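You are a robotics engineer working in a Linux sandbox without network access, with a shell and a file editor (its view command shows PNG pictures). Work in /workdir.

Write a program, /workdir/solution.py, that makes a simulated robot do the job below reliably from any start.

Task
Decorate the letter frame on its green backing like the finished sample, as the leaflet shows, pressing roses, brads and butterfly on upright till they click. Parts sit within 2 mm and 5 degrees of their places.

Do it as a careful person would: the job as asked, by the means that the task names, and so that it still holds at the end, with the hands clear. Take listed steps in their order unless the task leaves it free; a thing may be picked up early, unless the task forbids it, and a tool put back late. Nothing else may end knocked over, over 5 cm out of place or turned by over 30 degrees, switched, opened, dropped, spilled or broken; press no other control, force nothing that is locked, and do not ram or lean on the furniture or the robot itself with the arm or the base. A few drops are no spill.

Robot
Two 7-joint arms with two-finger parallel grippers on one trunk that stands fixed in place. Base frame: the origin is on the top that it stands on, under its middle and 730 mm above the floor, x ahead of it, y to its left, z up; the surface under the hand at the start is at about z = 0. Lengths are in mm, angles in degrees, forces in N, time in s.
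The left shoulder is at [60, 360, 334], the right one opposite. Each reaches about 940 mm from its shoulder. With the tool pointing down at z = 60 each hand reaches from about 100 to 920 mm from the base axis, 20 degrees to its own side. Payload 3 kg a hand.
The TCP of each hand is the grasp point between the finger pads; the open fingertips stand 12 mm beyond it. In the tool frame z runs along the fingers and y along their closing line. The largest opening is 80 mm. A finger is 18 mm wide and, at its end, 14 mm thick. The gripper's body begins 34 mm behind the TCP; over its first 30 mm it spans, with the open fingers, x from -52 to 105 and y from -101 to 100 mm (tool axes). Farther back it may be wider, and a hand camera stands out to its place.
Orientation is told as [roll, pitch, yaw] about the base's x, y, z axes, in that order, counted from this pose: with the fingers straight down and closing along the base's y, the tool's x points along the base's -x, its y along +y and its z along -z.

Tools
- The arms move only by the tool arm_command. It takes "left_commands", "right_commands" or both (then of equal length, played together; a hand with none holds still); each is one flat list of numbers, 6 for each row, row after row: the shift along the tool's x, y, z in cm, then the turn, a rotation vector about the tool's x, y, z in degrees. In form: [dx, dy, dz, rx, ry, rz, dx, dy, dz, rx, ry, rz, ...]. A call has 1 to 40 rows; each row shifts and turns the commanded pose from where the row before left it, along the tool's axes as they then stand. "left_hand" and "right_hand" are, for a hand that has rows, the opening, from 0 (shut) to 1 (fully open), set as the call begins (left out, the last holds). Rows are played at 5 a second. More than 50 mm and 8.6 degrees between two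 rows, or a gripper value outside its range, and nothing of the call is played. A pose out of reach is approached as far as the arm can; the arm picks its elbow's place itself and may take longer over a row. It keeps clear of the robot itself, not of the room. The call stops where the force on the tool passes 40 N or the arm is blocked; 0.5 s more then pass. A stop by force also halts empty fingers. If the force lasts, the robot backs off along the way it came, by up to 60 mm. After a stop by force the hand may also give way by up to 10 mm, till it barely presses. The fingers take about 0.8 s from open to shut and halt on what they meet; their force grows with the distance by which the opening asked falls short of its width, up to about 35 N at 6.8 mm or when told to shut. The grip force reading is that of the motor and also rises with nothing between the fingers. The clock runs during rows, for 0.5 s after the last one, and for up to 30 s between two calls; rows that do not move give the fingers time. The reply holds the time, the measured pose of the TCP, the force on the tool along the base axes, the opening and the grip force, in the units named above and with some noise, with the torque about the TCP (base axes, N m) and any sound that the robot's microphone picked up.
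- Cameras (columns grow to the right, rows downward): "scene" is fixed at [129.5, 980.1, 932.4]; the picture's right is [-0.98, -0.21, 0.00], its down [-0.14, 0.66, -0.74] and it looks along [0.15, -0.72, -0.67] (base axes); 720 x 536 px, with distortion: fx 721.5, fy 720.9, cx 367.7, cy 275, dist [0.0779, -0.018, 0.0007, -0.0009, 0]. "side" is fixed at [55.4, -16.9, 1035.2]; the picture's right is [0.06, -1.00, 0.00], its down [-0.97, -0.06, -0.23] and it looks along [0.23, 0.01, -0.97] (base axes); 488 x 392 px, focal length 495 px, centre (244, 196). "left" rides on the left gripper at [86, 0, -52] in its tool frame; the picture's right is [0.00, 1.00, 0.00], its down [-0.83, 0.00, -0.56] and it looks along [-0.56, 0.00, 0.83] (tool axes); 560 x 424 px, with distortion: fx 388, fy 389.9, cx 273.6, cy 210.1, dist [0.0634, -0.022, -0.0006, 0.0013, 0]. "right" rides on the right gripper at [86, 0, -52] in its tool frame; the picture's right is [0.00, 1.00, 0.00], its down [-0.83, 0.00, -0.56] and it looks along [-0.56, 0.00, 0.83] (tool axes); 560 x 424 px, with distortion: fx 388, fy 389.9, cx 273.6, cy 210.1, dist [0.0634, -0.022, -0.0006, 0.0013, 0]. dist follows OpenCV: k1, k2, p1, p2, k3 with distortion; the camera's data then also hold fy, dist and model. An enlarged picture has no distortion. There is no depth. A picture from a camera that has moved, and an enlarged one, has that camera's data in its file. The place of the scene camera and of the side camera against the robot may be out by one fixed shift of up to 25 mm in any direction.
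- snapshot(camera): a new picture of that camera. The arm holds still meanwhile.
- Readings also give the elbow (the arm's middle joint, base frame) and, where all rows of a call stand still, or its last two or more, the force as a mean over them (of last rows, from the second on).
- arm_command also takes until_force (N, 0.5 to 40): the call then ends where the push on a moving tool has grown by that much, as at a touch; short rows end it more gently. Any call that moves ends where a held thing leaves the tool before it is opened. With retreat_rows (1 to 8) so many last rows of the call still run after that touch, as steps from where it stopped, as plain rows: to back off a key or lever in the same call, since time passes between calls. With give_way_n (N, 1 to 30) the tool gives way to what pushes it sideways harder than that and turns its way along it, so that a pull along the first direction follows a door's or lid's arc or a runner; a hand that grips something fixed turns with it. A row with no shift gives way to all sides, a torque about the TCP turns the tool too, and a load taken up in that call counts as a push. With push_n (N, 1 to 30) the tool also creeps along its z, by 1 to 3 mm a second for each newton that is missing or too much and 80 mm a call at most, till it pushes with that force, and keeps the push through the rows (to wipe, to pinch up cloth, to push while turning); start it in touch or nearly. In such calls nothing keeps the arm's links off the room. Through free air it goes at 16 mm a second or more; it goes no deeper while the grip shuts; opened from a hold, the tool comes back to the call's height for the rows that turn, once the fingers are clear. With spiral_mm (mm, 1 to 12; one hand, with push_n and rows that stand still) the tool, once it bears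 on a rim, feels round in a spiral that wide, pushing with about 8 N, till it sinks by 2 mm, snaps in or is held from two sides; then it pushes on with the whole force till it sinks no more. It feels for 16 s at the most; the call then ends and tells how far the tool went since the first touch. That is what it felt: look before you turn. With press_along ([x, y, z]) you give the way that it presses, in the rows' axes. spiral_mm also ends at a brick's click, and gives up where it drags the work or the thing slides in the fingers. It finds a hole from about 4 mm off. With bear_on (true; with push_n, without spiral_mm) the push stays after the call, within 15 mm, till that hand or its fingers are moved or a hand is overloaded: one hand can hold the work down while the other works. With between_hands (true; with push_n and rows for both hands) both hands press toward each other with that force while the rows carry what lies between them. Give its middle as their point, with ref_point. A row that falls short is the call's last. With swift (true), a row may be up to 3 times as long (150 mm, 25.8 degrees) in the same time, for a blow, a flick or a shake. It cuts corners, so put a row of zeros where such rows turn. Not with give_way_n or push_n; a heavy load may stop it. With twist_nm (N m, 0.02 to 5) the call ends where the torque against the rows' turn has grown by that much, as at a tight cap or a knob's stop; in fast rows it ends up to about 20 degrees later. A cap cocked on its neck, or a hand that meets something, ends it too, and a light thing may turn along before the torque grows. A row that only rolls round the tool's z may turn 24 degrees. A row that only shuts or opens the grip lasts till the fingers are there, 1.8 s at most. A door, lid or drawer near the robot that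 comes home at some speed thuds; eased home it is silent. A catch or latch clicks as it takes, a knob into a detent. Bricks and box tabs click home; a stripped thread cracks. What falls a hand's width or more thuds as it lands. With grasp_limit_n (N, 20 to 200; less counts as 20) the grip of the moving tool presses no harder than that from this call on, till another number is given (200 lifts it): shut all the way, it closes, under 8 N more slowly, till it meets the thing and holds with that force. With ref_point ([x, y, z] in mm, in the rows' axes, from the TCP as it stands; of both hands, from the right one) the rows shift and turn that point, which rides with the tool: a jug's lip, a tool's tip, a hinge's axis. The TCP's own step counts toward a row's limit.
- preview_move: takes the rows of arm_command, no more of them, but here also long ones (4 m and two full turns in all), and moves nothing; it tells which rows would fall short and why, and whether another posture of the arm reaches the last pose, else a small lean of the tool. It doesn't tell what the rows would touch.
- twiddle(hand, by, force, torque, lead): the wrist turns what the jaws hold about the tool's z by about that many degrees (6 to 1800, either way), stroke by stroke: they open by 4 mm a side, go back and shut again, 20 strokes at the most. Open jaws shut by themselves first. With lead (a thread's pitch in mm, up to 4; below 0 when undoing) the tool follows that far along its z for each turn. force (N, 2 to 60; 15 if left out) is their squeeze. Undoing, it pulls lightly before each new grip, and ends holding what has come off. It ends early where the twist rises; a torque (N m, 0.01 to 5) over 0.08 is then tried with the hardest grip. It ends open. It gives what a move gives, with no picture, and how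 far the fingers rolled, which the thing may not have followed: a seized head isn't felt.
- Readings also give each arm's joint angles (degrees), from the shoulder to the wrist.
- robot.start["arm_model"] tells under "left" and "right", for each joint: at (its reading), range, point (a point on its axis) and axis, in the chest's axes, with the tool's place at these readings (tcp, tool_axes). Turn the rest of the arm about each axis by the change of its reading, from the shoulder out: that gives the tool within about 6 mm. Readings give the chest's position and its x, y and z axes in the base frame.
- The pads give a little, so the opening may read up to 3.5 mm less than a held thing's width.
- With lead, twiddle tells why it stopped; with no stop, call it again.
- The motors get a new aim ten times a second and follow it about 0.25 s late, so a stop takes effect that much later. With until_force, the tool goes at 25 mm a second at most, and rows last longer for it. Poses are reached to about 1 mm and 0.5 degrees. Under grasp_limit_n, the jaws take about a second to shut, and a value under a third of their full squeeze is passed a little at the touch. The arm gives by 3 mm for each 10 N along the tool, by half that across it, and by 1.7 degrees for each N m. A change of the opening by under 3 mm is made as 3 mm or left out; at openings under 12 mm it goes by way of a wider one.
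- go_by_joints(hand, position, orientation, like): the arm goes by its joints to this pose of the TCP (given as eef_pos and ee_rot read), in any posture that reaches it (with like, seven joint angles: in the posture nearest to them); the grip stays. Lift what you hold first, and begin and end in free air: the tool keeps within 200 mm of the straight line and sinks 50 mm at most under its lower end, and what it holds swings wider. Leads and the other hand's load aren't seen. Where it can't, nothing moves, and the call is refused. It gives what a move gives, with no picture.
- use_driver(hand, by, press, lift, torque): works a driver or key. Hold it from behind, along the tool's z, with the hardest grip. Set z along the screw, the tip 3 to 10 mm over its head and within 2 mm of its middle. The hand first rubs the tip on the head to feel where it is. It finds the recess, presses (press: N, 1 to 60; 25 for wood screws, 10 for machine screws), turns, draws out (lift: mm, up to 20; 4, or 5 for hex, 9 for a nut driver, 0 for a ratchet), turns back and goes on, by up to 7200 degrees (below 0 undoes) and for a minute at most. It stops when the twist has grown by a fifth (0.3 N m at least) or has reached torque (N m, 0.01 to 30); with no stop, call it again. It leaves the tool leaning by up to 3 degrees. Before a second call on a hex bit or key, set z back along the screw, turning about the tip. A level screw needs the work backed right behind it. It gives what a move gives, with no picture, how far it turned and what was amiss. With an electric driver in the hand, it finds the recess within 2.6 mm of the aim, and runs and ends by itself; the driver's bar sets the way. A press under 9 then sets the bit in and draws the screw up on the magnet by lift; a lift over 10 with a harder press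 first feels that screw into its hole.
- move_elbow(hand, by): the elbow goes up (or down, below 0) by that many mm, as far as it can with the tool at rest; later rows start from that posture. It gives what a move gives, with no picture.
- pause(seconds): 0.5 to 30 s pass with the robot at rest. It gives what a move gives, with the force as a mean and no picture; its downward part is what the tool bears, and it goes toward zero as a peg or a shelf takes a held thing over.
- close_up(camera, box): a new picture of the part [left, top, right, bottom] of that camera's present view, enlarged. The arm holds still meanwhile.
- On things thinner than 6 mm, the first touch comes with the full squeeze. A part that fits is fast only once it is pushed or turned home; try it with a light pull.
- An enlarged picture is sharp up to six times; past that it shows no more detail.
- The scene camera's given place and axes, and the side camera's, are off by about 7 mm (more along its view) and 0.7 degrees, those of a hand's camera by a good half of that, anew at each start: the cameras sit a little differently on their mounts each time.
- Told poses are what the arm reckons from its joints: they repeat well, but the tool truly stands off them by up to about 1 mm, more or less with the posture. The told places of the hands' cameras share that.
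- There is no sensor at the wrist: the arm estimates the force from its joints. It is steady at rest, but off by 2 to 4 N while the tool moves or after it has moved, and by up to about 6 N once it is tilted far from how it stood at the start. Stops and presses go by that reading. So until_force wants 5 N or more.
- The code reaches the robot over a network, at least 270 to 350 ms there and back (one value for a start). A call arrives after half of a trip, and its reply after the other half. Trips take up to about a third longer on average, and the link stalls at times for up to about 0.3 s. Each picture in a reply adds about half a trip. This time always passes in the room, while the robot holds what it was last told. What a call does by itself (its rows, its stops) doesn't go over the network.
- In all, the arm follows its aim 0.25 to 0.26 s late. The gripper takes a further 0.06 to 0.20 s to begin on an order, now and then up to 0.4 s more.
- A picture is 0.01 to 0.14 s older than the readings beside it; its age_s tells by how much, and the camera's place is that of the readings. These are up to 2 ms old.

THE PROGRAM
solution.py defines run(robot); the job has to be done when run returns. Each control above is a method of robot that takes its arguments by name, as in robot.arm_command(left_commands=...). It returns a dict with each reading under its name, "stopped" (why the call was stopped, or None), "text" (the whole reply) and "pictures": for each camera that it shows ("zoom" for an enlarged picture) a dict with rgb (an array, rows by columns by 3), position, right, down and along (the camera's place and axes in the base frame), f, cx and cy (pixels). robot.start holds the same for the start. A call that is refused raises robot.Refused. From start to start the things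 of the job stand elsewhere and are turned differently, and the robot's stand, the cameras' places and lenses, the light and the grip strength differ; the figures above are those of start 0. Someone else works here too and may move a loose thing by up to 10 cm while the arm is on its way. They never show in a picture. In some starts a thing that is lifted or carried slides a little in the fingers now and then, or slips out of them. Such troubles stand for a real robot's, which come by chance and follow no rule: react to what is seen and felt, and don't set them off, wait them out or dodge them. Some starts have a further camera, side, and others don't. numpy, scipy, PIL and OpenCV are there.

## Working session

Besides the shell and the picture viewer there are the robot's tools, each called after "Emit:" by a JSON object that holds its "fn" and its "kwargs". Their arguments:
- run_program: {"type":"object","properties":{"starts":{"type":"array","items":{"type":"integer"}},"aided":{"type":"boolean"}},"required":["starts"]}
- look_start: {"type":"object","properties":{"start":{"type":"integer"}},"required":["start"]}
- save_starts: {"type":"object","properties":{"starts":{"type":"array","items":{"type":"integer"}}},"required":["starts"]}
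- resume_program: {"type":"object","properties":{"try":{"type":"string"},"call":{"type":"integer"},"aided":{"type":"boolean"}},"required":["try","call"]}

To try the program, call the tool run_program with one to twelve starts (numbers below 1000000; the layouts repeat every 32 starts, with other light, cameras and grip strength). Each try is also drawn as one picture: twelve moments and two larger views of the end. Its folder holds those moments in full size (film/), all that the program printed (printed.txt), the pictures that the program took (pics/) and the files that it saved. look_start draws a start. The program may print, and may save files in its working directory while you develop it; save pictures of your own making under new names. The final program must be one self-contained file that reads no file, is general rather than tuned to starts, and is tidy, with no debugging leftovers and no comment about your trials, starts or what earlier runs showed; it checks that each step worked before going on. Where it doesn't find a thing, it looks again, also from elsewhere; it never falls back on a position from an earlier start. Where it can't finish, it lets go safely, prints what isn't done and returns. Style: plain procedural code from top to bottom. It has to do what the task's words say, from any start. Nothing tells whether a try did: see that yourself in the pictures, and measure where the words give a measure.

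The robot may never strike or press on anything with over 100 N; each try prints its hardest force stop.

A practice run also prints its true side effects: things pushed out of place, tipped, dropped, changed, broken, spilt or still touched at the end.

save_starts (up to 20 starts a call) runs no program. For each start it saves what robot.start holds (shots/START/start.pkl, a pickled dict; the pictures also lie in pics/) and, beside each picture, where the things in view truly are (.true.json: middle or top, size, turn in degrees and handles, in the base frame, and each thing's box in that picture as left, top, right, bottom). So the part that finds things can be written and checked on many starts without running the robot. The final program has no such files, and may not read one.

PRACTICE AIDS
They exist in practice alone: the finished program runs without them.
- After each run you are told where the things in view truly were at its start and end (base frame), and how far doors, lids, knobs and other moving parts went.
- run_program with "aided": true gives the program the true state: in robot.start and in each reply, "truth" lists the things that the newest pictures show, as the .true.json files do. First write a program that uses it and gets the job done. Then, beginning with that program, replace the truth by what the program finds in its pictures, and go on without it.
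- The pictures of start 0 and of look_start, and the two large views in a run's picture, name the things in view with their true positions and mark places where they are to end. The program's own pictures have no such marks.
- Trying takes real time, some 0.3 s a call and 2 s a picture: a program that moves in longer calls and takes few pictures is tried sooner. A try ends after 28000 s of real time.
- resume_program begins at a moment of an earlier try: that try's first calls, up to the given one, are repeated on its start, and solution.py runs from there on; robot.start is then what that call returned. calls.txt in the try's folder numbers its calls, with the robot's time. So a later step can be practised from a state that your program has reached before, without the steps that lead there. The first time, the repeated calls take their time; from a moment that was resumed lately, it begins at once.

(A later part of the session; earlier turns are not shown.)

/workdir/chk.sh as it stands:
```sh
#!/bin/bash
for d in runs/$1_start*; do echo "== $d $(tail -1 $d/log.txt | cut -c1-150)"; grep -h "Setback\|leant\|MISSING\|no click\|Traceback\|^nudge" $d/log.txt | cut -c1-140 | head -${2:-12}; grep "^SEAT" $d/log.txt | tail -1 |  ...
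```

Emit:
{"fn": "run_program", "kwargs": {"starts": [367,353,361,362,363,365,371,373,377,379,381,383]}}

```text
start 367: the program ran to its end; ended at 1866 s after 918 calls; force stops 0; side effects: none; picture: runs/042_start367/film.png
truly, at the start (base frame, mm): crackled frame middle [408.0, 134.0, 17.0], turned -2.0 degrees; dotted letter middle [380.0, -358.0, 13.0], turned 78.0 degrees; curled swirl middle [166.0, -283.0, 8.0], turned -170.0 degrees; long swirl middle [389.0, -448.0, 11.0], turned -114.0 degrees; leaf collar middle [182.0, -201.0, 10.0], turned 180.0 degrees; leaf collar middle [288.0, -454.0, 10.0], turned 177.0 degrees; cream frame rose middle [343.0, -578.0, 12.0], turned 71.0 degrees; pink frame rose middle [237.0, -524.0, 16.0], turned -150.0 degrees; teal frame rose middle [155.0, -117.0, 9.0], turned 131.0 degrees; teal frame rose middle [250.0, -368.0, 15.0], turned -15.0 degrees; teal frame rose middle [156.0, -457.0, 9.0], turned 75.0 degrees; bronze butterfly middle [161.0, 149.0, 8.0], turned 60.0 degrees; brass letter brad middle [214.0, -252.0, 12.0], turned 11.0 degrees; steel letter brad middle [285.0, 169.0, 6.0], turned -13.0 degrees; steel letter brad middle [157.0, 71.0, 6.0], turned 71.0 degrees; pearl brad middle [483.0, -166.0, 14.0], turned 62.0 degrees
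truly, at the end (base frame, mm): crackled frame middle [350.0, -205.0, 25.0], turned -90.0 degrees; dotted letter middle [353.0, -205.0, 21.0], turned -90.0 degrees; curled swirl middle [420.0, -143.0, 27.0], turned -90.0 degrees; long swirl middle [289.0, -268.0, 27.0], turned -90.0 degrees; leaf collar middle [322.0, -143.0, 26.0], turned 126.0 degrees; leaf collar middle [389.0, -263.0, 26.0], turned 125.0 degrees; cream frame rose middle [324.0, -145.0, 41.0], turned -91.0 degrees; pink frame rose middle [389.0, -265.0, 40.0], turned -90.0 degrees; teal frame rose middle [344.0, -268.0, 31.0], turned -91.0 degrees; teal frame rose middle [371.0, -143.0, 31.0], turned -90.0 degrees; teal frame rose middle [272.0, -150.0, 31.0], turned -90.0 degrees; bronze butterfly middle [431.0, -205.0, 29.0], turned -90.0 degrees; brass letter brad middle [275.0, -185.0, 28.0], turned -90.0 degrees; steel letter brad middle [275.0, -233.0, 28.0], turned -91.0 degrees; steel letter brad middle [275.0, -209.0, 28.0], turned -91.0 degrees; pearl brad middle [439.0, -252.0, 30.0], turned 114.0 degrees

start 353: the program ran to its end; ended at 1539 s after 796 calls; force stops 0; side effects: none; picture: runs/042_start353/film.png
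truly, at the start (base frame, mm): crackled frame middle [370.0, 50.0, 17.0], turned -90.0 degrees; dotted letter middle [391.0, -369.0, 13.0], turned 93.0 degrees; curled swirl middle [160.0, -425.0, 8.0], turned -161.0 degrees; long swirl middle [427.0, -559.0, 8.0], turned -149.0 degrees; leaf collar middle [250.0, -413.0, 10.0], turned -67.0 degrees; leaf collar middle [276.0, -548.0, 10.0], turned 127.0 degrees; cream frame rose middle [166.0, -571.0, 11.0], turned -80.0 degrees; pink frame rose middle [461.0, -483.0, 16.0], turned 5.0 degrees; teal frame rose middle [179.0, -348.0, 15.0], turned -180.0 degrees; teal frame rose middle [350.0, -510.0, 15.0], turned 80.0 degrees; teal frame rose middle [160.0, -256.0, 11.0], turned -83.0 degrees; bronze butterfly middle [182.0, 135.0, 13.0], turned 159.0 degrees; brass letter brad middle [438.0, -85.0, 12.0], turned 88.0 degrees; steel letter brad middle [120.0, -147.0, 6.0], turned 120.0 degrees; steel letter brad middle [246.0, -74.0, 12.0], turned -97.0 degrees; pearl brad middle [217.0, 63.0, 14.0], turned -115.0 degrees
truly, at the end (base frame, mm): crackled frame middle [350.0, -206.0, 25.0], turned -90.0 degrees; dotted letter middle [353.0, -206.0, 21.0], turned -90.0 degrees; curled swirl middle [420.0, -144.0, 27.0], turned -89.0 degrees; long swirl middle [290.0, -268.0, 27.0], turned -90.0 degrees; leaf collar middle [390.0, -268.0, 26.0], turned -90.0 degrees; leaf collar middle [326.0, -147.0, 26.0], turned -18.0 degrees; cream frame rose middle [324.0, -146.0, 41.0], turned -90.0 degrees; pink frame rose middle [390.0, -266.0, 40.0], turned -90.0 degrees; teal frame rose middle [346.0, -269.0, 31.0], turned -90.0 degrees; teal frame rose middle [371.0, -144.0, 31.0], turned -90.0 degrees; teal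 frame rose middle [272.0, -151.0, 31.0], turned -90.0 degrees; bronze butterfly middle [432.0, -206.0, 29.0], turned -90.0 degrees; brass letter brad middle [275.0, -186.0, 28.0], turned -90.0 degrees; steel letter brad middle [275.0, -210.0, 28.0], turned -90.0 degrees; steel letter brad middle [275.0, -234.0, 28.0], turned -89.0 degrees; pearl brad middle [429.0, -276.0, 30.0], turned -53.0 degrees

start 361: the program ran to its end; ended at 1183 s after 655 calls; force stops 0; side effects: none; picture: runs/042_start361/film.png
truly, at the start (base frame, mm): crackled frame middle [367.0, 417.0, 17.0], turned -97.0 degrees; dotted letter middle [418.0, -70.0, 13.0], turned -98.0 degrees; curled swirl middle [398.0, -155.0, 11.0], turned -52.0 degrees; long swirl middle [160.0, -188.0, 8.0], turned 109.0 degrees; leaf collar middle [191.0, 20.0, 10.0], turned 176.0 degrees; leaf collar middle [274.0, -174.0, 10.0], turned -15.0 degrees; cream frame rose middle [345.0, -225.0, 16.0], turned -90.0 degrees; pink frame rose middle [246.0, -249.0, 16.0], turned 19.0 degrees; teal frame rose middle [250.0, 251.0, 15.0], turned -18.0 degrees; teal frame rose middle [186.0, -39.0, 15.0], turned 75.0 degrees; teal frame rose middle [317.0, -25.0, 15.0], turned -39.0 degrees; bronze butterfly middle [178.0, 280.0, 13.0], turned -64.0 degrees; brass letter brad middle [256.0, -32.0, 12.0], turned -159.0 degrees; steel letter brad middle [179.0, 219.0, 12.0], turned -37.0 degrees; steel letter brad middle [388.0, 270.0, 12.0], turned 62.0 degrees; pearl brad middle [299.0, 246.0, 14.0], turned 101.0 degrees
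truly, at the end (base frame, mm): crackled frame middle [351.0, 95.0, 25.0], turned -90.0 degrees; dotted letter middle [354.0, 96.0, 21.0], turned -90.0 degrees; curled swirl middle [421.0, 158.0, 27.0], turned -90.0 degrees; long swirl middle [291.0, 33.0, 27.0], turned -89.0 degrees; leaf collar middle [325.0, 154.0, 26.0], turned -89.0 degrees; leaf collar middle [392.0, 37.0, 26.0], turned 55.0 degrees; cream frame rose middle [325.0, 155.0, 41.0], turned -90.0 degrees; pink frame rose middle [391.0, 35.0, 40.0], turned -90.0 degrees; teal frame rose middle [273.0, 150.0, 31.0], turned -90.0 degrees; teal frame rose middle [372.0, 157.0, 31.0], turned -90.0 degrees; teal frame rose middle [346.0, 32.0, 31.0], turned -90.0 degrees; bronze butterfly middle [433.0, 95.0, 29.0], turned -91.0 degrees; brass letter brad middle [276.0, 115.0, 28.0], turned -90.0 degrees; steel letter brad middle [276.0, 67.0, 28.0], turned -91.0 degrees; steel letter brad middle [276.0, 91.0, 28.0], turned -90.0 degrees; pearl brad middle [429.0, 25.0, 30.0], turned 74.0 degrees

start 362: the program ran to its end; ended at 1202 s after 708 calls; force stops 0; side effects: none; picture: runs/042_start362/film.png
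truly, at the start (base frame, mm): crackled frame middle [408.0, 335.0, 17.0], turned 0.0 degrees; dotted letter middle [418.0, -170.0, 13.0], turned -98.0 degrees; curled swirl middle [461.0, -252.0, 11.0], turned 69.0 degrees; long swirl middle [377.0, -353.0, 9.0], turned -24.0 degrees; leaf collar middle [252.0, 130.0, 10.0], turned 96.0 degrees; leaf collar middle [195.0, -293.0, 10.0], turned 102.0 degrees; cream frame rose middle [161.0, -198.0, 12.0], turned -28.0 degrees; pink frame rose middle [183.0, -14.0, 16.0], turned 42.0 degrees; teal frame rose middle [250.0, -128.0, 15.0], turned -60.0 degrees; teal frame rose middle [172.0, -143.0, 15.0], turned -93.0 degrees; teal frame rose middle [383.0, -261.0, 15.0], turned 24.0 degrees; bronze butterfly middle [259.0, 339.0, 13.0], turned 72.0 degrees; brass letter brad middle [230.0, 229.0, 12.0], turned -121.0 degrees; steel letter brad middle [381.0, 170.0, 12.0], turned 132.0 degrees; steel letter brad middle [187.0, 46.0, 12.0], turned -105.0 degrees; pearl brad middle [192.0, -96.0, 14.0], turned -140.0 degrees
truly, at the end (base frame, mm): crackled frame middle [351.0, -6.0, 25.0], turned -90.0 degrees; dotted letter middle [354.0, -5.0, 21.0], turned -90.0 degrees; curled swirl middle [421.0, 57.0, 27.0], turned -89.0 degrees; long swirl middle [290.0, -68.0, 27.0], turned -90.0 degrees; leaf collar middle [388.0, -66.0, 26.0], turned -162.0 degrees; leaf collar middle [326.0, 57.0, 26.0], turned 54.0 degrees; cream frame rose middle [325.0, 54.0, 41.0], turned -90.0 degrees; pink frame rose middle [391.0, -66.0, 40.0], turned -90.0 degrees; teal frame rose middle [346.0, -69.0, 31.0], turned -90.0 degrees; teal frame rose middle [372.0, 56.0, 31.0], turned -90.0 degrees; teal frame rose middle [273.0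, 49.0, 31.0], turned -90.0 degrees; bronze butterfly middle [432.0, -6.0, 29.0], turned -90.0 degrees; brass letter brad middle [276.0, 14.0, 28.0], turned -90.0 degrees; steel letter brad middle [276.0, -34.0, 28.0], turned -92.0 degrees; steel letter brad middle [276.0, -10.0, 28.0], turned -89.0 degrees; pearl brad middle [440.0, -53.0, 30.0], turned 149.0 degrees

start 363: the program ran to its end; ended at 1356 s after 765 calls; force stops 0; side effects: none; picture: runs/042_start363/film.png
truly, at the start (base frame, mm): crackled frame middle [379.0, 170.0, 17.0], turned 178.0 degrees; dotted letter middle [418.0, -270.0, 13.0], turned -98.0 degrees; curled swirl middle [469.0, -344.0, 11.0], turned 95.0 degrees; long swirl middle [423.0, -471.0, 9.0], turned 28.0 degrees; leaf collar middle [310.0, -272.0, 10.0], turned -90.0 degrees; leaf collar middle [311.0, -357.0, 10.0], turned -65.0 degrees; cream frame rose middle [398.0, -383.0, 16.0], turned 133.0 degrees; pink frame rose middle [214.0, -464.0, 16.0], turned -64.0 degrees; teal frame rose middle [229.0, -345.0, 15.0], turned -136.0 degrees; teal frame rose middle [156.0, -122.0, 10.0], turned -149.0 degrees; teal frame rose middle [156.0, -232.0, 10.0], turned 155.0 degrees; bronze butterfly middle [217.0, 71.0, 13.0], turned 145.0 degrees; brass letter brad middle [197.0, -59.0, 12.0], turned -74.0 degrees; steel letter brad middle [342.0, 26.0, 12.0], turned 105.0 degrees; steel letter brad middle [58.0, -53.0, 6.0], turned -176.0 degrees; pearl brad middle [164.0, 269.0, 8.0], turned -150.0 degrees
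truly, at the end (base frame, mm): crackled frame middle [351.0, -106.0, 25.0], turned -90.0 degrees; dotted letter middle [354.0, -105.0, 21.0], turned -90.0 degrees; curled swirl middle [421.0, -43.0, 27.0], turned -90.0 degrees; long swirl middle [291.0, -168.0, 27.0], turned -90.0 degrees; leaf collar middle [325.0, -48.0, 26.0], turned -90.0 degrees; leaf collar middle [393.0, -166.0, 26.0], turned -18.0 degrees; cream frame rose middle [325.0, -46.0, 41.0], turned -90.0 degrees; pink frame rose middle [391.0, -166.0, 40.0], turned -90.0 degrees; teal frame rose middle [372.0, -44.0, 31.0], turned -90.0 degrees; teal frame rose middle [273.0, -51.0, 31.0], turned -90.0 degrees; teal frame rose middle [346.0, -169.0, 31.0], turned -91.0 degrees; bronze butterfly middle [433.0, -106.0, 29.0], turned -90.0 degrees; brass letter brad middle [276.0, -86.0, 28.0], turned -90.0 degrees; steel letter brad middle [276.0, -134.0, 28.0], turned -91.0 degrees; steel letter brad middle [276.0, -110.0, 28.0], turned -88.0 degrees; pearl brad middle [440.0, -153.0, 30.0], turned -133.0 degrees

start 365: the program ran to its end; ended at 1426 s after 754 calls; force stops 0; side effects: none; picture: runs/042_start365/film.png
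truly, at the start (base frame, mm): crackled frame middle [370.0, 200.0, 17.0], turned -90.0 degrees; dotted letter middle [444.0, -392.0, 13.0], turned 130.0 degrees; curled swirl middle [158.0, -262.0, 8.0], turned 100.0 degrees; long swirl middle [187.0, -158.0, 11.0], turned 88.0 degrees; leaf collar middle [275.0, -379.0, 10.0], turned -65.0 degrees; leaf collar middle [440.0, -282.0, 10.0], turned 16.0 degrees; cream frame rose middle [347.0, -247.0, 16.0], turned -155.0 degrees; pink frame rose middle [155.0, -425.0, 10.0], turned 18.0 degrees; teal frame rose middle [456.0, -186.0, 15.0], turned 53.0 degrees; teal frame rose middle [171.0, 45.0, 15.0], turned -43.0 degrees; teal frame rose middle [196.0, -95.0, 15.0], turned 167.0 degrees; bronze butterfly middle [163.0, 192.0, 11.0], turned -58.0 degrees; brass letter brad middle [228.0, -254.0, 12.0], turned 152.0 degrees; steel letter brad middle [213.0, 82.0, 12.0], turned 80.0 degrees; steel letter brad middle [174.0, 100.0, 12.0], turned -8.0 degrees; pearl brad middle [147.0, 10.0, 8.0], turned -119.0 degrees
truly, at the end (base frame, mm): crackled frame middle [351.0, -56.0, 25.0], turned -90.0 degrees; dotted letter middle [354.0, -55.0, 21.0], turned -89.0 degrees; curled swirl middle [421.0, 7.0, 27.0], turned -90.0 degrees; long swirl middle [290.0, -118.0, 27.0], turned -90.0 degrees; leaf collar middle [393.0, -116.0, 26.0], turned -18.0 degrees; leaf collar middle [328.0, 4.0, 26.0], turned -19.0 degrees; cream frame rose middle [325.0, 5.0, 41.0], turned -90.0 degrees; pink frame rose middle [391.0, -116.0, 40.0], turned -90.0 degrees; teal frame rose middle [372.0, 6.0, 31.0], turned -90.0 degrees; teal frame rose middle [346.0, -119.0, 31.0], turned -90.0 degrees; teal frame rose middle [273.0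, 0.0, 31.0], turned -90.0 degrees; bronze butterfly middle [433.0, -56.0, 29.0], turned -90.0 degrees; brass letter brad middle [276.0, -35.0, 28.0], turned -91.0 degrees; steel letter brad middle [276.0, -83.0, 28.0], turned -91.0 degrees; steel letter brad middle [276.0, -59.0, 28.0], turned -89.0 degrees; pearl brad middle [429.0, -126.0, 30.0], turned 58.0 degrees

start 371: the program ran to its end; ended at 1201 s after 684 calls; force stops 0; side effects: none; picture: runs/042_start371/film.png
truly, at the start (base frame, mm): crackled frame middle [370.0, 350.0, 17.0], turned -90.0 degrees; dotted letter middle [428.0, -45.0, 13.0], turned -87.0 degrees; curled swirl middle [470.0, -169.0, 11.0], turned -148.0 degrees; long swirl middle [398.0, -258.0, 10.0], turned -129.0 degrees; leaf collar middle [280.0, -50.0, 10.0], turned 12.0 degrees; leaf collar middle [340.0, -130.0, 10.0], turned -146.0 degrees; cream frame rose middle [280.0, -264.0, 16.0], turned -88.0 degrees; pink frame rose middle [178.0, 27.0, 16.0], turned 67.0 degrees; teal frame rose middle [156.0, 96.0, 9.0], turned 90.0 degrees; teal frame rose middle [185.0, -193.0, 15.0], turned -155.0 degrees; teal frame rose middle [157.0, -24.0, 9.0], turned 171.0 degrees; bronze butterfly middle [160.0, 226.0, 8.0], turned 170.0 degrees; brass letter brad middle [210.0, 160.0, 12.0], turned -153.0 degrees; steel letter brad middle [447.0, 225.0, 12.0], turned 11.0 degrees; steel letter brad middle [326.0, 225.0, 12.0], turned -136.0 degrees; pearl brad middle [315.0, 469.0, 8.0], turned -80.0 degrees
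truly, at the end (base frame, mm): crackled frame middle [351.0, 96.0, 25.0], turned -90.0 degrees; dotted letter middle [354.0, 95.0, 21.0], turned -90.0 degrees; curled swirl middle [422.0, 158.0, 27.0], turned -90.0 degrees; long swirl middle [291.0, 33.0, 27.0], turned -90.0 degrees; leaf collar middle [393.0, 38.0, 26.0], turned 54.0 degrees; leaf collar middle [323.0, 155.0, 26.0], turned -162.0 degrees; cream frame rose middle [325.0, 156.0, 41.0], turned -90.0 degrees; pink frame rose middle [391.0, 36.0, 40.0], turned -90.0 degrees; teal frame rose middle [372.0, 158.0, 31.0], turned -90.0 degrees; teal frame rose middle [346.0, 33.0, 31.0], turned -90.0 degrees; teal frame rose middle [273.0, 151.0, 31.0], turned -90.0 degrees; bronze butterfly middle [433.0, 96.0, 29.0], turned -91.0 degrees; brass letter brad middle [276.0, 116.0, 28.0], turned -89.0 degrees; steel letter brad middle [276.0, 68.0, 28.0], turned -88.0 degrees; steel letter brad middle [276.0, 92.0, 28.0], turned -90.0 degrees; pearl brad middle [429.0, 26.0, 30.0], turned 171.0 degrees

start 373: the program ran to its end; ended at 1229 s after 704 calls; force stops 0; side effects: none; picture: runs/042_start373/film.png
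truly, at the start (base frame, mm): crackled frame middle [370.0, 350.0, 17.0], turned -90.0 degrees; dotted letter middle [418.0, -70.0, 13.0], turned -98.0 degrees; curled swirl middle [436.0, -149.0, 11.0], turned -78.0 degrees; long swirl middle [396.0, -234.0, 11.0], turned 17.0 degrees; leaf collar middle [318.0, -56.0, 10.0], turned 103.0 degrees; leaf collar middle [276.0, -155.0, 10.0], turned -176.0 degrees; cream frame rose middle [225.0, -261.0, 16.0], turned -175.0 degrees; pink frame rose middle [204.0, -207.0, 16.0], turned -4.0 degrees; teal frame rose middle [155.0, 154.0, 10.0], turned -157.0 degrees; teal frame rose middle [181.0, -118.0, 15.0], turned -147.0 degrees; teal frame rose middle [242.0, -48.0, 15.0], turned -9.0 degrees; bronze butterfly middle [196.0, 344.0, 13.0], turned 158.0 degrees; brass letter brad middle [172.0, 28.0, 12.0], turned -123.0 degrees; steel letter brad middle [235.0, 460.0, 9.0], turned -13.0 degrees; steel letter brad middle [171.0, 115.0, 12.0], turned 148.0 degrees; pearl brad middle [203.0, 67.0, 14.0], turned 3.0 degrees
truly, at the end (base frame, mm): crackled frame middle [351.0, 96.0, 25.0], turned -90.0 degrees; dotted letter middle [353.0, 96.0, 21.0], turned -90.0 degrees; curled swirl middle [421.0, 159.0, 27.0], turned -90.0 degrees; long swirl middle [290.0, 34.0, 27.0], turned -90.0 degrees; leaf collar middle [324.0, 158.0, 26.0], turned 126.0 degrees; leaf collar middle [391.0, 34.0, 26.0], turned -90.0 degrees; cream frame rose middle [325.0, 156.0, 41.0], turned -90.0 degrees; pink frame rose middle [391.0, 36.0, 40.0], turned -90.0 degrees; teal frame rose middle [273.0, 151.0, 31.0], turned -90.0 degrees; teal frame rose middle [346.0, 33.0, 31.0], turned -90.0 degrees; teal frame rose middle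 [372.0, 158.0, 31.0], turned -90.0 degrees; bronze butterfly middle [433.0, 96.0, 29.0], turned -90.0 degrees; brass letter brad middle [276.0, 116.0, 28.0], turned -90.0 degrees; steel letter brad middle [276.0, 68.0, 28.0], turned -91.0 degrees; steel letter brad middle [276.0, 92.0, 28.0], turned -89.0 degrees; pearl brad middle [429.0, 26.0, 30.0], turned -13.0 degrees

start 377: the program ran to its end; ended at 1373 s after 791 calls; force stops 0; side effects: none; picture: runs/042_start377/film.png
truly, at the start (base frame, mm): crackled frame middle [351.0, 199.0, 17.0], turned -89.0 degrees; dotted letter middle [418.0, -270.0, 13.0], turned -98.0 degrees; curled swirl middle [436.0, -349.0, 11.0], turned -78.0 degrees; long swirl middle [453.0, -437.0, 11.0], turned 150.0 degrees; leaf collar middle [232.0, -358.0, 10.0], turned -112.0 degrees; leaf collar middle [283.0, -454.0, 10.0], turned 14.0 degrees; cream frame rose middle [345.0, -425.0, 16.0], turned -90.0 degrees; pink frame rose middle [160.0, -451.0, 10.0], turned 119.0 degrees; teal frame rose middle [350.0, -363.0, 15.0], turned -123.0 degrees; teal frame rose middle [155.0, -133.0, 11.0], turned 125.0 degrees; teal frame rose middle [204.0, -197.0, 15.0], turned 173.0 degrees; bronze butterfly middle [160.0, 216.0, 8.0], turned -30.0 degrees; brass letter brad middle [208.0, -75.0, 12.0], turned 31.0 degrees; steel letter brad middle [219.0, 176.0, 12.0], turned -36.0 degrees; steel letter brad middle [159.0, 28.0, 6.0], turned 100.0 degrees; pearl brad middle [194.0, 268.0, 8.0], turned -2.0 degrees
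truly, at the end (base frame, mm): crackled frame middle [351.0, -106.0, 25.0], turned -90.0 degrees; dotted letter middle [353.0, -106.0, 21.0], turned -90.0 degrees; curled swirl middle [421.0, -44.0, 27.0], turned -90.0 degrees; long swirl middle [290.0, -168.0, 27.0], turned -89.0 degrees; leaf collar middle [394.0, -167.0, 26.0], turned -18.0 degrees; leaf collar middle [327.0, -47.0, 26.0], turned -18.0 degrees; cream frame rose middle [325.0, -46.0, 41.0], turned -90.0 degrees; pink frame rose middle [391.0, -166.0, 40.0], turned -90.0 degrees; teal frame rose middle [372.0, -44.0, 31.0], turned -90.0 degrees; teal frame rose middle [273.0, -51.0, 31.0], turned -90.0 degrees; teal frame rose middle [346.0, -169.0, 31.0], turned -90.0 degrees; bronze butterfly middle [433.0, -106.0, 29.0], turned -90.0 degrees; brass letter brad middle [276.0, -86.0, 28.0], turned -90.0 degrees; steel letter brad middle [276.0, -134.0, 28.0], turned -91.0 degrees; steel letter brad middle [276.0, -110.0, 28.0], turned -90.0 degrees; pearl brad middle [440.0, -153.0, 30.0], turned 33.0 degrees

start 379: the program ran to its end; ended at 1229 s after 683 calls; force stops 0; side effects: none; picture: runs/042_start379/film.png
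truly, at the start (base frame, mm): crackled frame middle [370.0, 300.0, 17.0], turned -90.0 degrees; dotted letter middle [418.0, -120.0, 13.0], turned -98.0 degrees; curled swirl middle [436.0, -199.0, 11.0], turned -78.0 degrees; long swirl middle [460.0, -326.0, 8.0], turned 120.0 degrees; leaf collar middle [280.0, -163.0, 10.0], turned -83.0 degrees; leaf collar middle [231.0, -291.0, 10.0], turned -104.0 degrees; cream frame rose middle [305.0, -303.0, 16.0], turned 43.0 degrees; pink frame rose middle [196.0, -16.0, 16.0], turned -32.0 degrees; teal frame rose middle [387.0, -329.0, 10.0], turned 18.0 degrees; teal frame rose middle [160.0, -102.0, 10.0], turned 39.0 degrees; teal frame rose middle [282.0, -231.0, 15.0], turned -86.0 degrees; bronze butterfly middle [200.0, 396.0, 13.0], turned 62.0 degrees; brass letter brad middle [241.0, -80.0, 12.0], turned 135.0 degrees; steel letter brad middle [161.0, 49.0, 8.0], turned -59.0 degrees; steel letter brad middle [171.0, 117.0, 12.0], turned -174.0 degrees; pearl brad middle [419.0, 159.0, 14.0], turned -17.0 degrees
truly, at the end (base frame, mm): crackled frame middle [351.0, 45.0, 25.0], turned -90.0 degrees; dotted letter middle [354.0, 45.0, 21.0], turned -90.0 degrees; curled swirl middle [421.0, 108.0, 27.0], turned -90.0 degrees; long swirl middle [290.0, -18.0, 27.0], turned -89.0 degrees; leaf collar middle [393.0, -16.0, 26.0], turned -17.0 degrees; leaf collar middle [324.0, 107.0, 26.0], turned 126.0 degrees; cream frame rose middle [325.0, 105.0, 41.0], turned -90.0 degrees; pink frame rose middle [391.0, -15.0, 40.0], turned -90.0 degrees; teal frame rose middle [346.0, -18.0, 31.0], turned -90.0 degrees; teal frame rose middle [273.0, 100.0, 31.0], turned -90.0 degrees; teal frame rose middle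 [372.0, 107.0, 31.0], turned -90.0 degrees; bronze butterfly middle [433.0, 45.0, 29.0], turned -90.0 degrees; brass letter brad middle [276.0, 65.0, 28.0], turned -91.0 degrees; steel letter brad middle [276.0, 17.0, 28.0], turned -90.0 degrees; steel letter brad middle [276.0, 41.0, 28.0], turned -90.0 degrees; pearl brad middle [440.0, -2.0, 30.0], turned -44.0 degrees

start 381: the program ran to its end; ended at 1369 s after 808 calls; force stops 1, the hardest at 40 N; side effects: none; picture: runs/042_start381/film.png
truly, at the start (base frame, mm): crackled frame middle [370.0, 150.0, 17.0], turned -90.0 degrees; dotted letter middle [418.0, -270.0, 13.0], turned -98.0 degrees; curled swirl middle [436.0, -349.0, 11.0], turned -78.0 degrees; long swirl middle [408.0, -458.0, 10.0], turned 158.0 degrees; leaf collar middle [308.0, -236.0, 10.0], turned 10.0 degrees; leaf collar middle [270.0, -353.0, 10.0], turned -29.0 degrees; cream frame rose middle [345.0, -425.0, 16.0], turned -90.0 degrees; pink frame rose middle [204.0, -182.0, 16.0], turned -142.0 degrees; teal frame rose middle [235.0, -417.0, 15.0], turned 171.0 degrees; teal frame rose middle [174.0, -300.0, 15.0], turned 87.0 degrees; teal frame rose middle [171.0, -114.0, 15.0], turned 19.0 degrees; bronze butterfly middle [181.0, 212.0, 13.0], turned 168.0 degrees; brass letter brad middle [174.0, -38.0, 12.0], turned -94.0 degrees; steel letter brad middle [156.0, 159.0, 6.0], turned -152.0 degrees; steel letter brad middle [232.0, 80.0, 12.0], turned 140.0 degrees; pearl brad middle [330.0, 270.0, 8.0], turned 20.0 degrees
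truly, at the end (base frame, mm): crackled frame middle [350.0, -106.0, 25.0], turned -90.0 degrees; dotted letter middle [354.0, -105.0, 21.0], turned -90.0 degrees; curled swirl middle [420.0, -44.0, 27.0], turned -90.0 degrees; long swirl middle [290.0, -168.0, 27.0], turned -89.0 degrees; leaf collar middle [327.0, -46.0, 26.0], turned -17.0 degrees; leaf collar middle [392.0, -167.0, 26.0], turned -17.0 degrees; cream frame rose middle [324.0, -46.0, 41.0], turned -90.0 degrees; pink frame rose middle [390.0, -166.0, 40.0], turned -90.0 degrees; teal frame rose middle [371.0, -44.0, 31.0], turned -90.0 degrees; teal frame rose middle [272.0, -51.0, 31.0], turned -90.0 degrees; teal frame rose middle [345.0, -169.0, 31.0], turned -90.0 degrees; bronze butterfly middle [432.0, -106.0, 29.0], turned -89.0 degrees; brass letter brad middle [275.0, -86.0, 28.0], turned -90.0 degrees; steel letter brad middle [275.0, -110.0, 28.0], turned -89.0 degrees; steel letter brad middle [275.0, -134.0, 28.0], turned -89.0 degrees; pearl brad middle [439.0, -153.0, 30.0], turned -56.0 degrees

start 383: the program ran to its end; ended at 1474 s after 836 calls; force stops 0; side effects: none; picture: runs/042_start383/film.png
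truly, at the start (base frame, mm): crackled frame middle [335.0, 176.0, 17.0], turned -80.0 degrees; dotted letter middle [418.0, -270.0, 13.0], turned -98.0 degrees; curled swirl middle [436.0, -349.0, 11.0], turned -78.0 degrees; long swirl middle [445.0, -416.0, 11.0], turned -96.0 degrees; leaf collar middle [310.0, -272.0, 10.0], turned -90.0 degrees; leaf collar middle [299.0, -344.0, 10.0], turned -60.0 degrees; cream frame rose middle [345.0, -425.0, 16.0], turned -90.0 degrees; pink frame rose middle [188.0, -456.0, 16.0], turned -14.0 degrees; teal frame rose middle [199.0, -299.0, 15.0], turned -104.0 degrees; teal frame rose middle [325.0, -478.0, 10.0], turned 128.0 degrees; teal frame rose middle [208.0, -407.0, 15.0], turned -138.0 degrees; bronze butterfly middle [156.0, 215.0, 7.0], turned -16.0 degrees; brass letter brad middle [173.0, -223.0, 12.0], turned -115.0 degrees; steel letter brad middle [250.0, 31.0, 12.0], turned -147.0 degrees; steel letter brad middle [211.0, -120.0, 12.0], turned -128.0 degrees; pearl brad middle [129.0, 9.0, 7.0], turned -100.0 degrees
truly, at the end (base frame, mm): crackled frame middle [350.0, -106.0, 25.0], turned -90.0 degrees; dotted letter middle [354.0, -105.0, 21.0], turned -90.0 degrees; curled swirl middle [420.0, -44.0, 27.0], turned -90.0 degrees; long swirl middle [290.0, -168.0, 27.0], turned -90.0 degrees; leaf collar middle [324.0, -48.0, 26.0], turned -90.0 degrees; leaf collar middle [392.0, -167.0, 26.0], turned -18.0 degrees; cream frame rose middle [324.0, -46.0, 41.0], turned -90.0 degrees; pink frame rose middle [390.0, -166.0, 40.0], turned -91.0 degrees; teal frame rose middle [345.0, -169.0, 31.0], turned -90.0 degrees; teal frame rose middle [272.0, -51.0, 31.0], turned -90.0 degrees; teal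 frame rose middle [371.0, -44.0, 31.0], turned -90.0 degrees; bronze butterfly middle [432.0, -106.0, 29.0], turned -90.0 degrees; brass letter brad middle [275.0, -86.0, 28.0], turned -91.0 degrees; steel letter brad middle [275.0, -134.0, 28.0], turned -89.0 degrees; steel letter brad middle [275.0, -110.0, 28.0], turned -89.0 degrees; pearl brad middle [428.0, -176.0, 30.0], turned 14.0 degrees
```

```bash
cd /workdir; ./chk.sh 042 12 | cut -c1-170; grep -h "STOP" runs/042_start381/log.txt runs/040_start350/log.txt | grep -v "as much as was asked" | cut -c1-330
```

```text
== runs/042_start353 All parts are in place.
nudge curled swirl [165.1,-421.7,2.8] yaw -162.8 tilt 23.4 right [168.5,-446.3,21.5] [157.0,-489.8,21.5] o 80 yaw -15 lean 49 cost 37.5
nudge curled swirl [165.0,-421.8,3.4] yaw -162.2 tilt 23.8 right [168.4,-446.4,21.5] [156.8,-489.9,21.5] o 80 yaw -15 lean 49 cost 36.5
Setback: the pearl does not show as it should
nudge teal rose [167.1,-258.4,6.9] yaw -84.1 tilt 64.0 left [160.6,-231.8,15.7] [160.5,-186.8,15.7] o 80 yaw 0 lean 42 cost 4.8
nudge teal rose [167.5,-258.2,8.1] yaw -83.6 tilt 64.5 left [154.9,-230.3,18.9] [143.2,-186.9,18.9] o 80 yaw 15 lean 45 cost 6.2
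 t 1518.5
== runs/042_start361 All parts are in place.
 t 1156.3
== runs/042_start362 All parts are in place.
Setback: the letter does not show as it should
Setback: the collar has missed its peg
 t 1185.6
== runs/042_start363 All parts are in place.
Setback: the fingers did not get down to the steel brad
 t 1339.6
== runs/042_start365 All parts are in place.
Setback: the curled swirl does not show as it should
Setback: the butterfly has slipped out of the fingers
Setback: the butterfly has slipped out of the fingers
 t 1405.0
== runs/042_start367 All parts are in place.
Setback: there is no way to grip the curled swirl
nudge curled swirl [169.0,-283.2,4.2] yaw -169.5 tilt 23.1 left [171.2,-268.2,24.9] [148.7,-229.2,24.9] o 80 yaw 30 lean 49 cost 35.2
nudge curled swirl [169.5,-282.5,4.8] yaw -170.2 tilt 23.3 left [170.8,-268.3,21.6] [148.4,-229.3,21.6] o 80 yaw 30 lean 45 cost 29.9
nudge curled swirl [151.3,-274.7,0.3] yaw -169.8 tilt 4.1 left [158.9,-262.7,21.6] [147.3,-219.2,21.6] o 80 yaw 15 lean 45 cost 69.6
nudge curled swirl [151.5,-274.3,0.8] yaw -170.5 tilt 3.2 left [159.2,-262.7,21.6] [147.6,-219.2,21.6] o 80 yaw 15 lean 45 cost 48.7
 t 1837.4
== runs/042_start371 All parts are in place.
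Setback: the frame has slipped out of the fingers
Setback: the frame does not show as it should
Setback: the arm did not get to its place
 t 1176.7
== runs/042_start373 All parts are in place.
 t 1211.4
== runs/042_start377 All parts are in place.
Setback: the collar has missed its peg
Setback: the collar has slipped out of the fingers
Setback: the fingers did not get down to the cream rose
 t 1355.8
== runs/042_start379 All parts are in place.
Setback: the butterfly does not show as it should
 t 1204.5
== runs/042_start381 All parts are in place.
Setback: the frame has slipped out of the fingers
Setback: the long swirl has slipped out of the fingers
Setback: the collar has missed its peg
Setback: the pearl has slipped out of the fingers
Setback: the brass brad has slipped out of the fingers
Setback: the fingers did not get down to the cream rose
Setback: the fingers did not get down to the cream rose
Setback: the fingers did not get down to the cream rose
 t 1352.9
== runs/042_start383 All parts are in place.
Setback: the collar has missed its peg
Setback: the collar has slipped out of the fingers
Setback: the collar has missed its peg
Setback: the arm did not get to its place
 t 1455.8
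  [82] t149.5 arm r [364.1,210.8,104.9] [0.1,0.3,-180.0] F[0.0,0.6,-0.5] o16.0/0.1   stopped in row 6 (right hand): the held thing left the tool; the commanded pose is now the measured one STOP
  [174] t315.6 arm l [282.5,-176.5,85.2] [0.3,-0.1,-16.4] F[0.3,-1.2,-0.7] o0.0/8.0   heard: thud stopped in row 3 (left hand): the held thing left the tool; the commanded pose is now the measured one STOP
  [231] t406.3 arm l [183.6,213.9,24.4] [-2.6,53.1,-14.7] F[0.0,-4.2,-1.1] o23.7/14.5  {'grasp_limit_n': 25, 'left_hand': 0.24} stops so far: 1, the hardest at 40 N stopped in row 1 (left hand): the force on the tool passed its limit at 40 N (the readings are from after the stop); the commanded pose is now the measured one STOP
  [348] t600.2 arm l [379.6,42.1,19.4] [-0.1,-0.1,-24.0] F[0.5,0.9,-0.6] o46.9/1.0  {'grasp_limit_n': 25, 'left_hand': 0.59} stops so far: 1, the hardest at 40 N stopped in row 4 (left hand): the held thing left the tool; the commanded pose is now the measured one STOP
  [415] t711.2 go_ r [433.4,73.5,205.4] [1.6,-6.6,99.8] F[-1.2,-0.1,-0.3] o0.0/20.0 [9,16,40,124,-6,42,-48]  heard: thud stops so far: 1, the hardest at 40 N stopped (right hand): the held thing left the tool; the commanded pose is now the measured one STOP
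  [462] t787.6 arm l [275.0,-85.3,59.5] [-0.2,0.1,-146.2] F[-0.8,0.5,-1.2] o0.0/22.4  {'until_force': 8.0} stops so far: 1, the hardest at 40 N stopped in row 6 (left hand): the held thing left the tool; the commanded pose is now the measured one STOP
  [764] t1304.7 arm r [344.9,-424.7,68.9] [0.0,0.0,44.9] F[-0.7,-0.1,-1.0] o44.9/0.1  {'until_force': 8.0, 'right_hand': 0.56} stops so far: 2, the hardest at 40 N stopped in row 2 (right hand): the arm was blocked (arm near the robot's body); the commanded pose is now the measured one STOP
  [200] t372.3 arm l [225.3,382.4,25.8] [-0.2,52.1,15.7] F[2.4,-1.8,-2.7] o23.7/11.2  {'grasp_limit_n': 25, 'left_hand': 0.24} stops so far: 1, the hardest at 40 N stopped in row 1 (left hand): the force on the tool passed its limit at 40 N (the readings are from after the stop); the commanded pose is now the measured one STOP
  [228] t442.3 arm l [239.9,387.6,73.8] [-0.1,51.9,16.0] F[2.6,-1.0,-2.6] o17.6/0.1   stops so far: 1, the hardest at 40 N stopped in row 5 (left hand): the held thing left the tool; the commanded pose is now the measured one STOP
```

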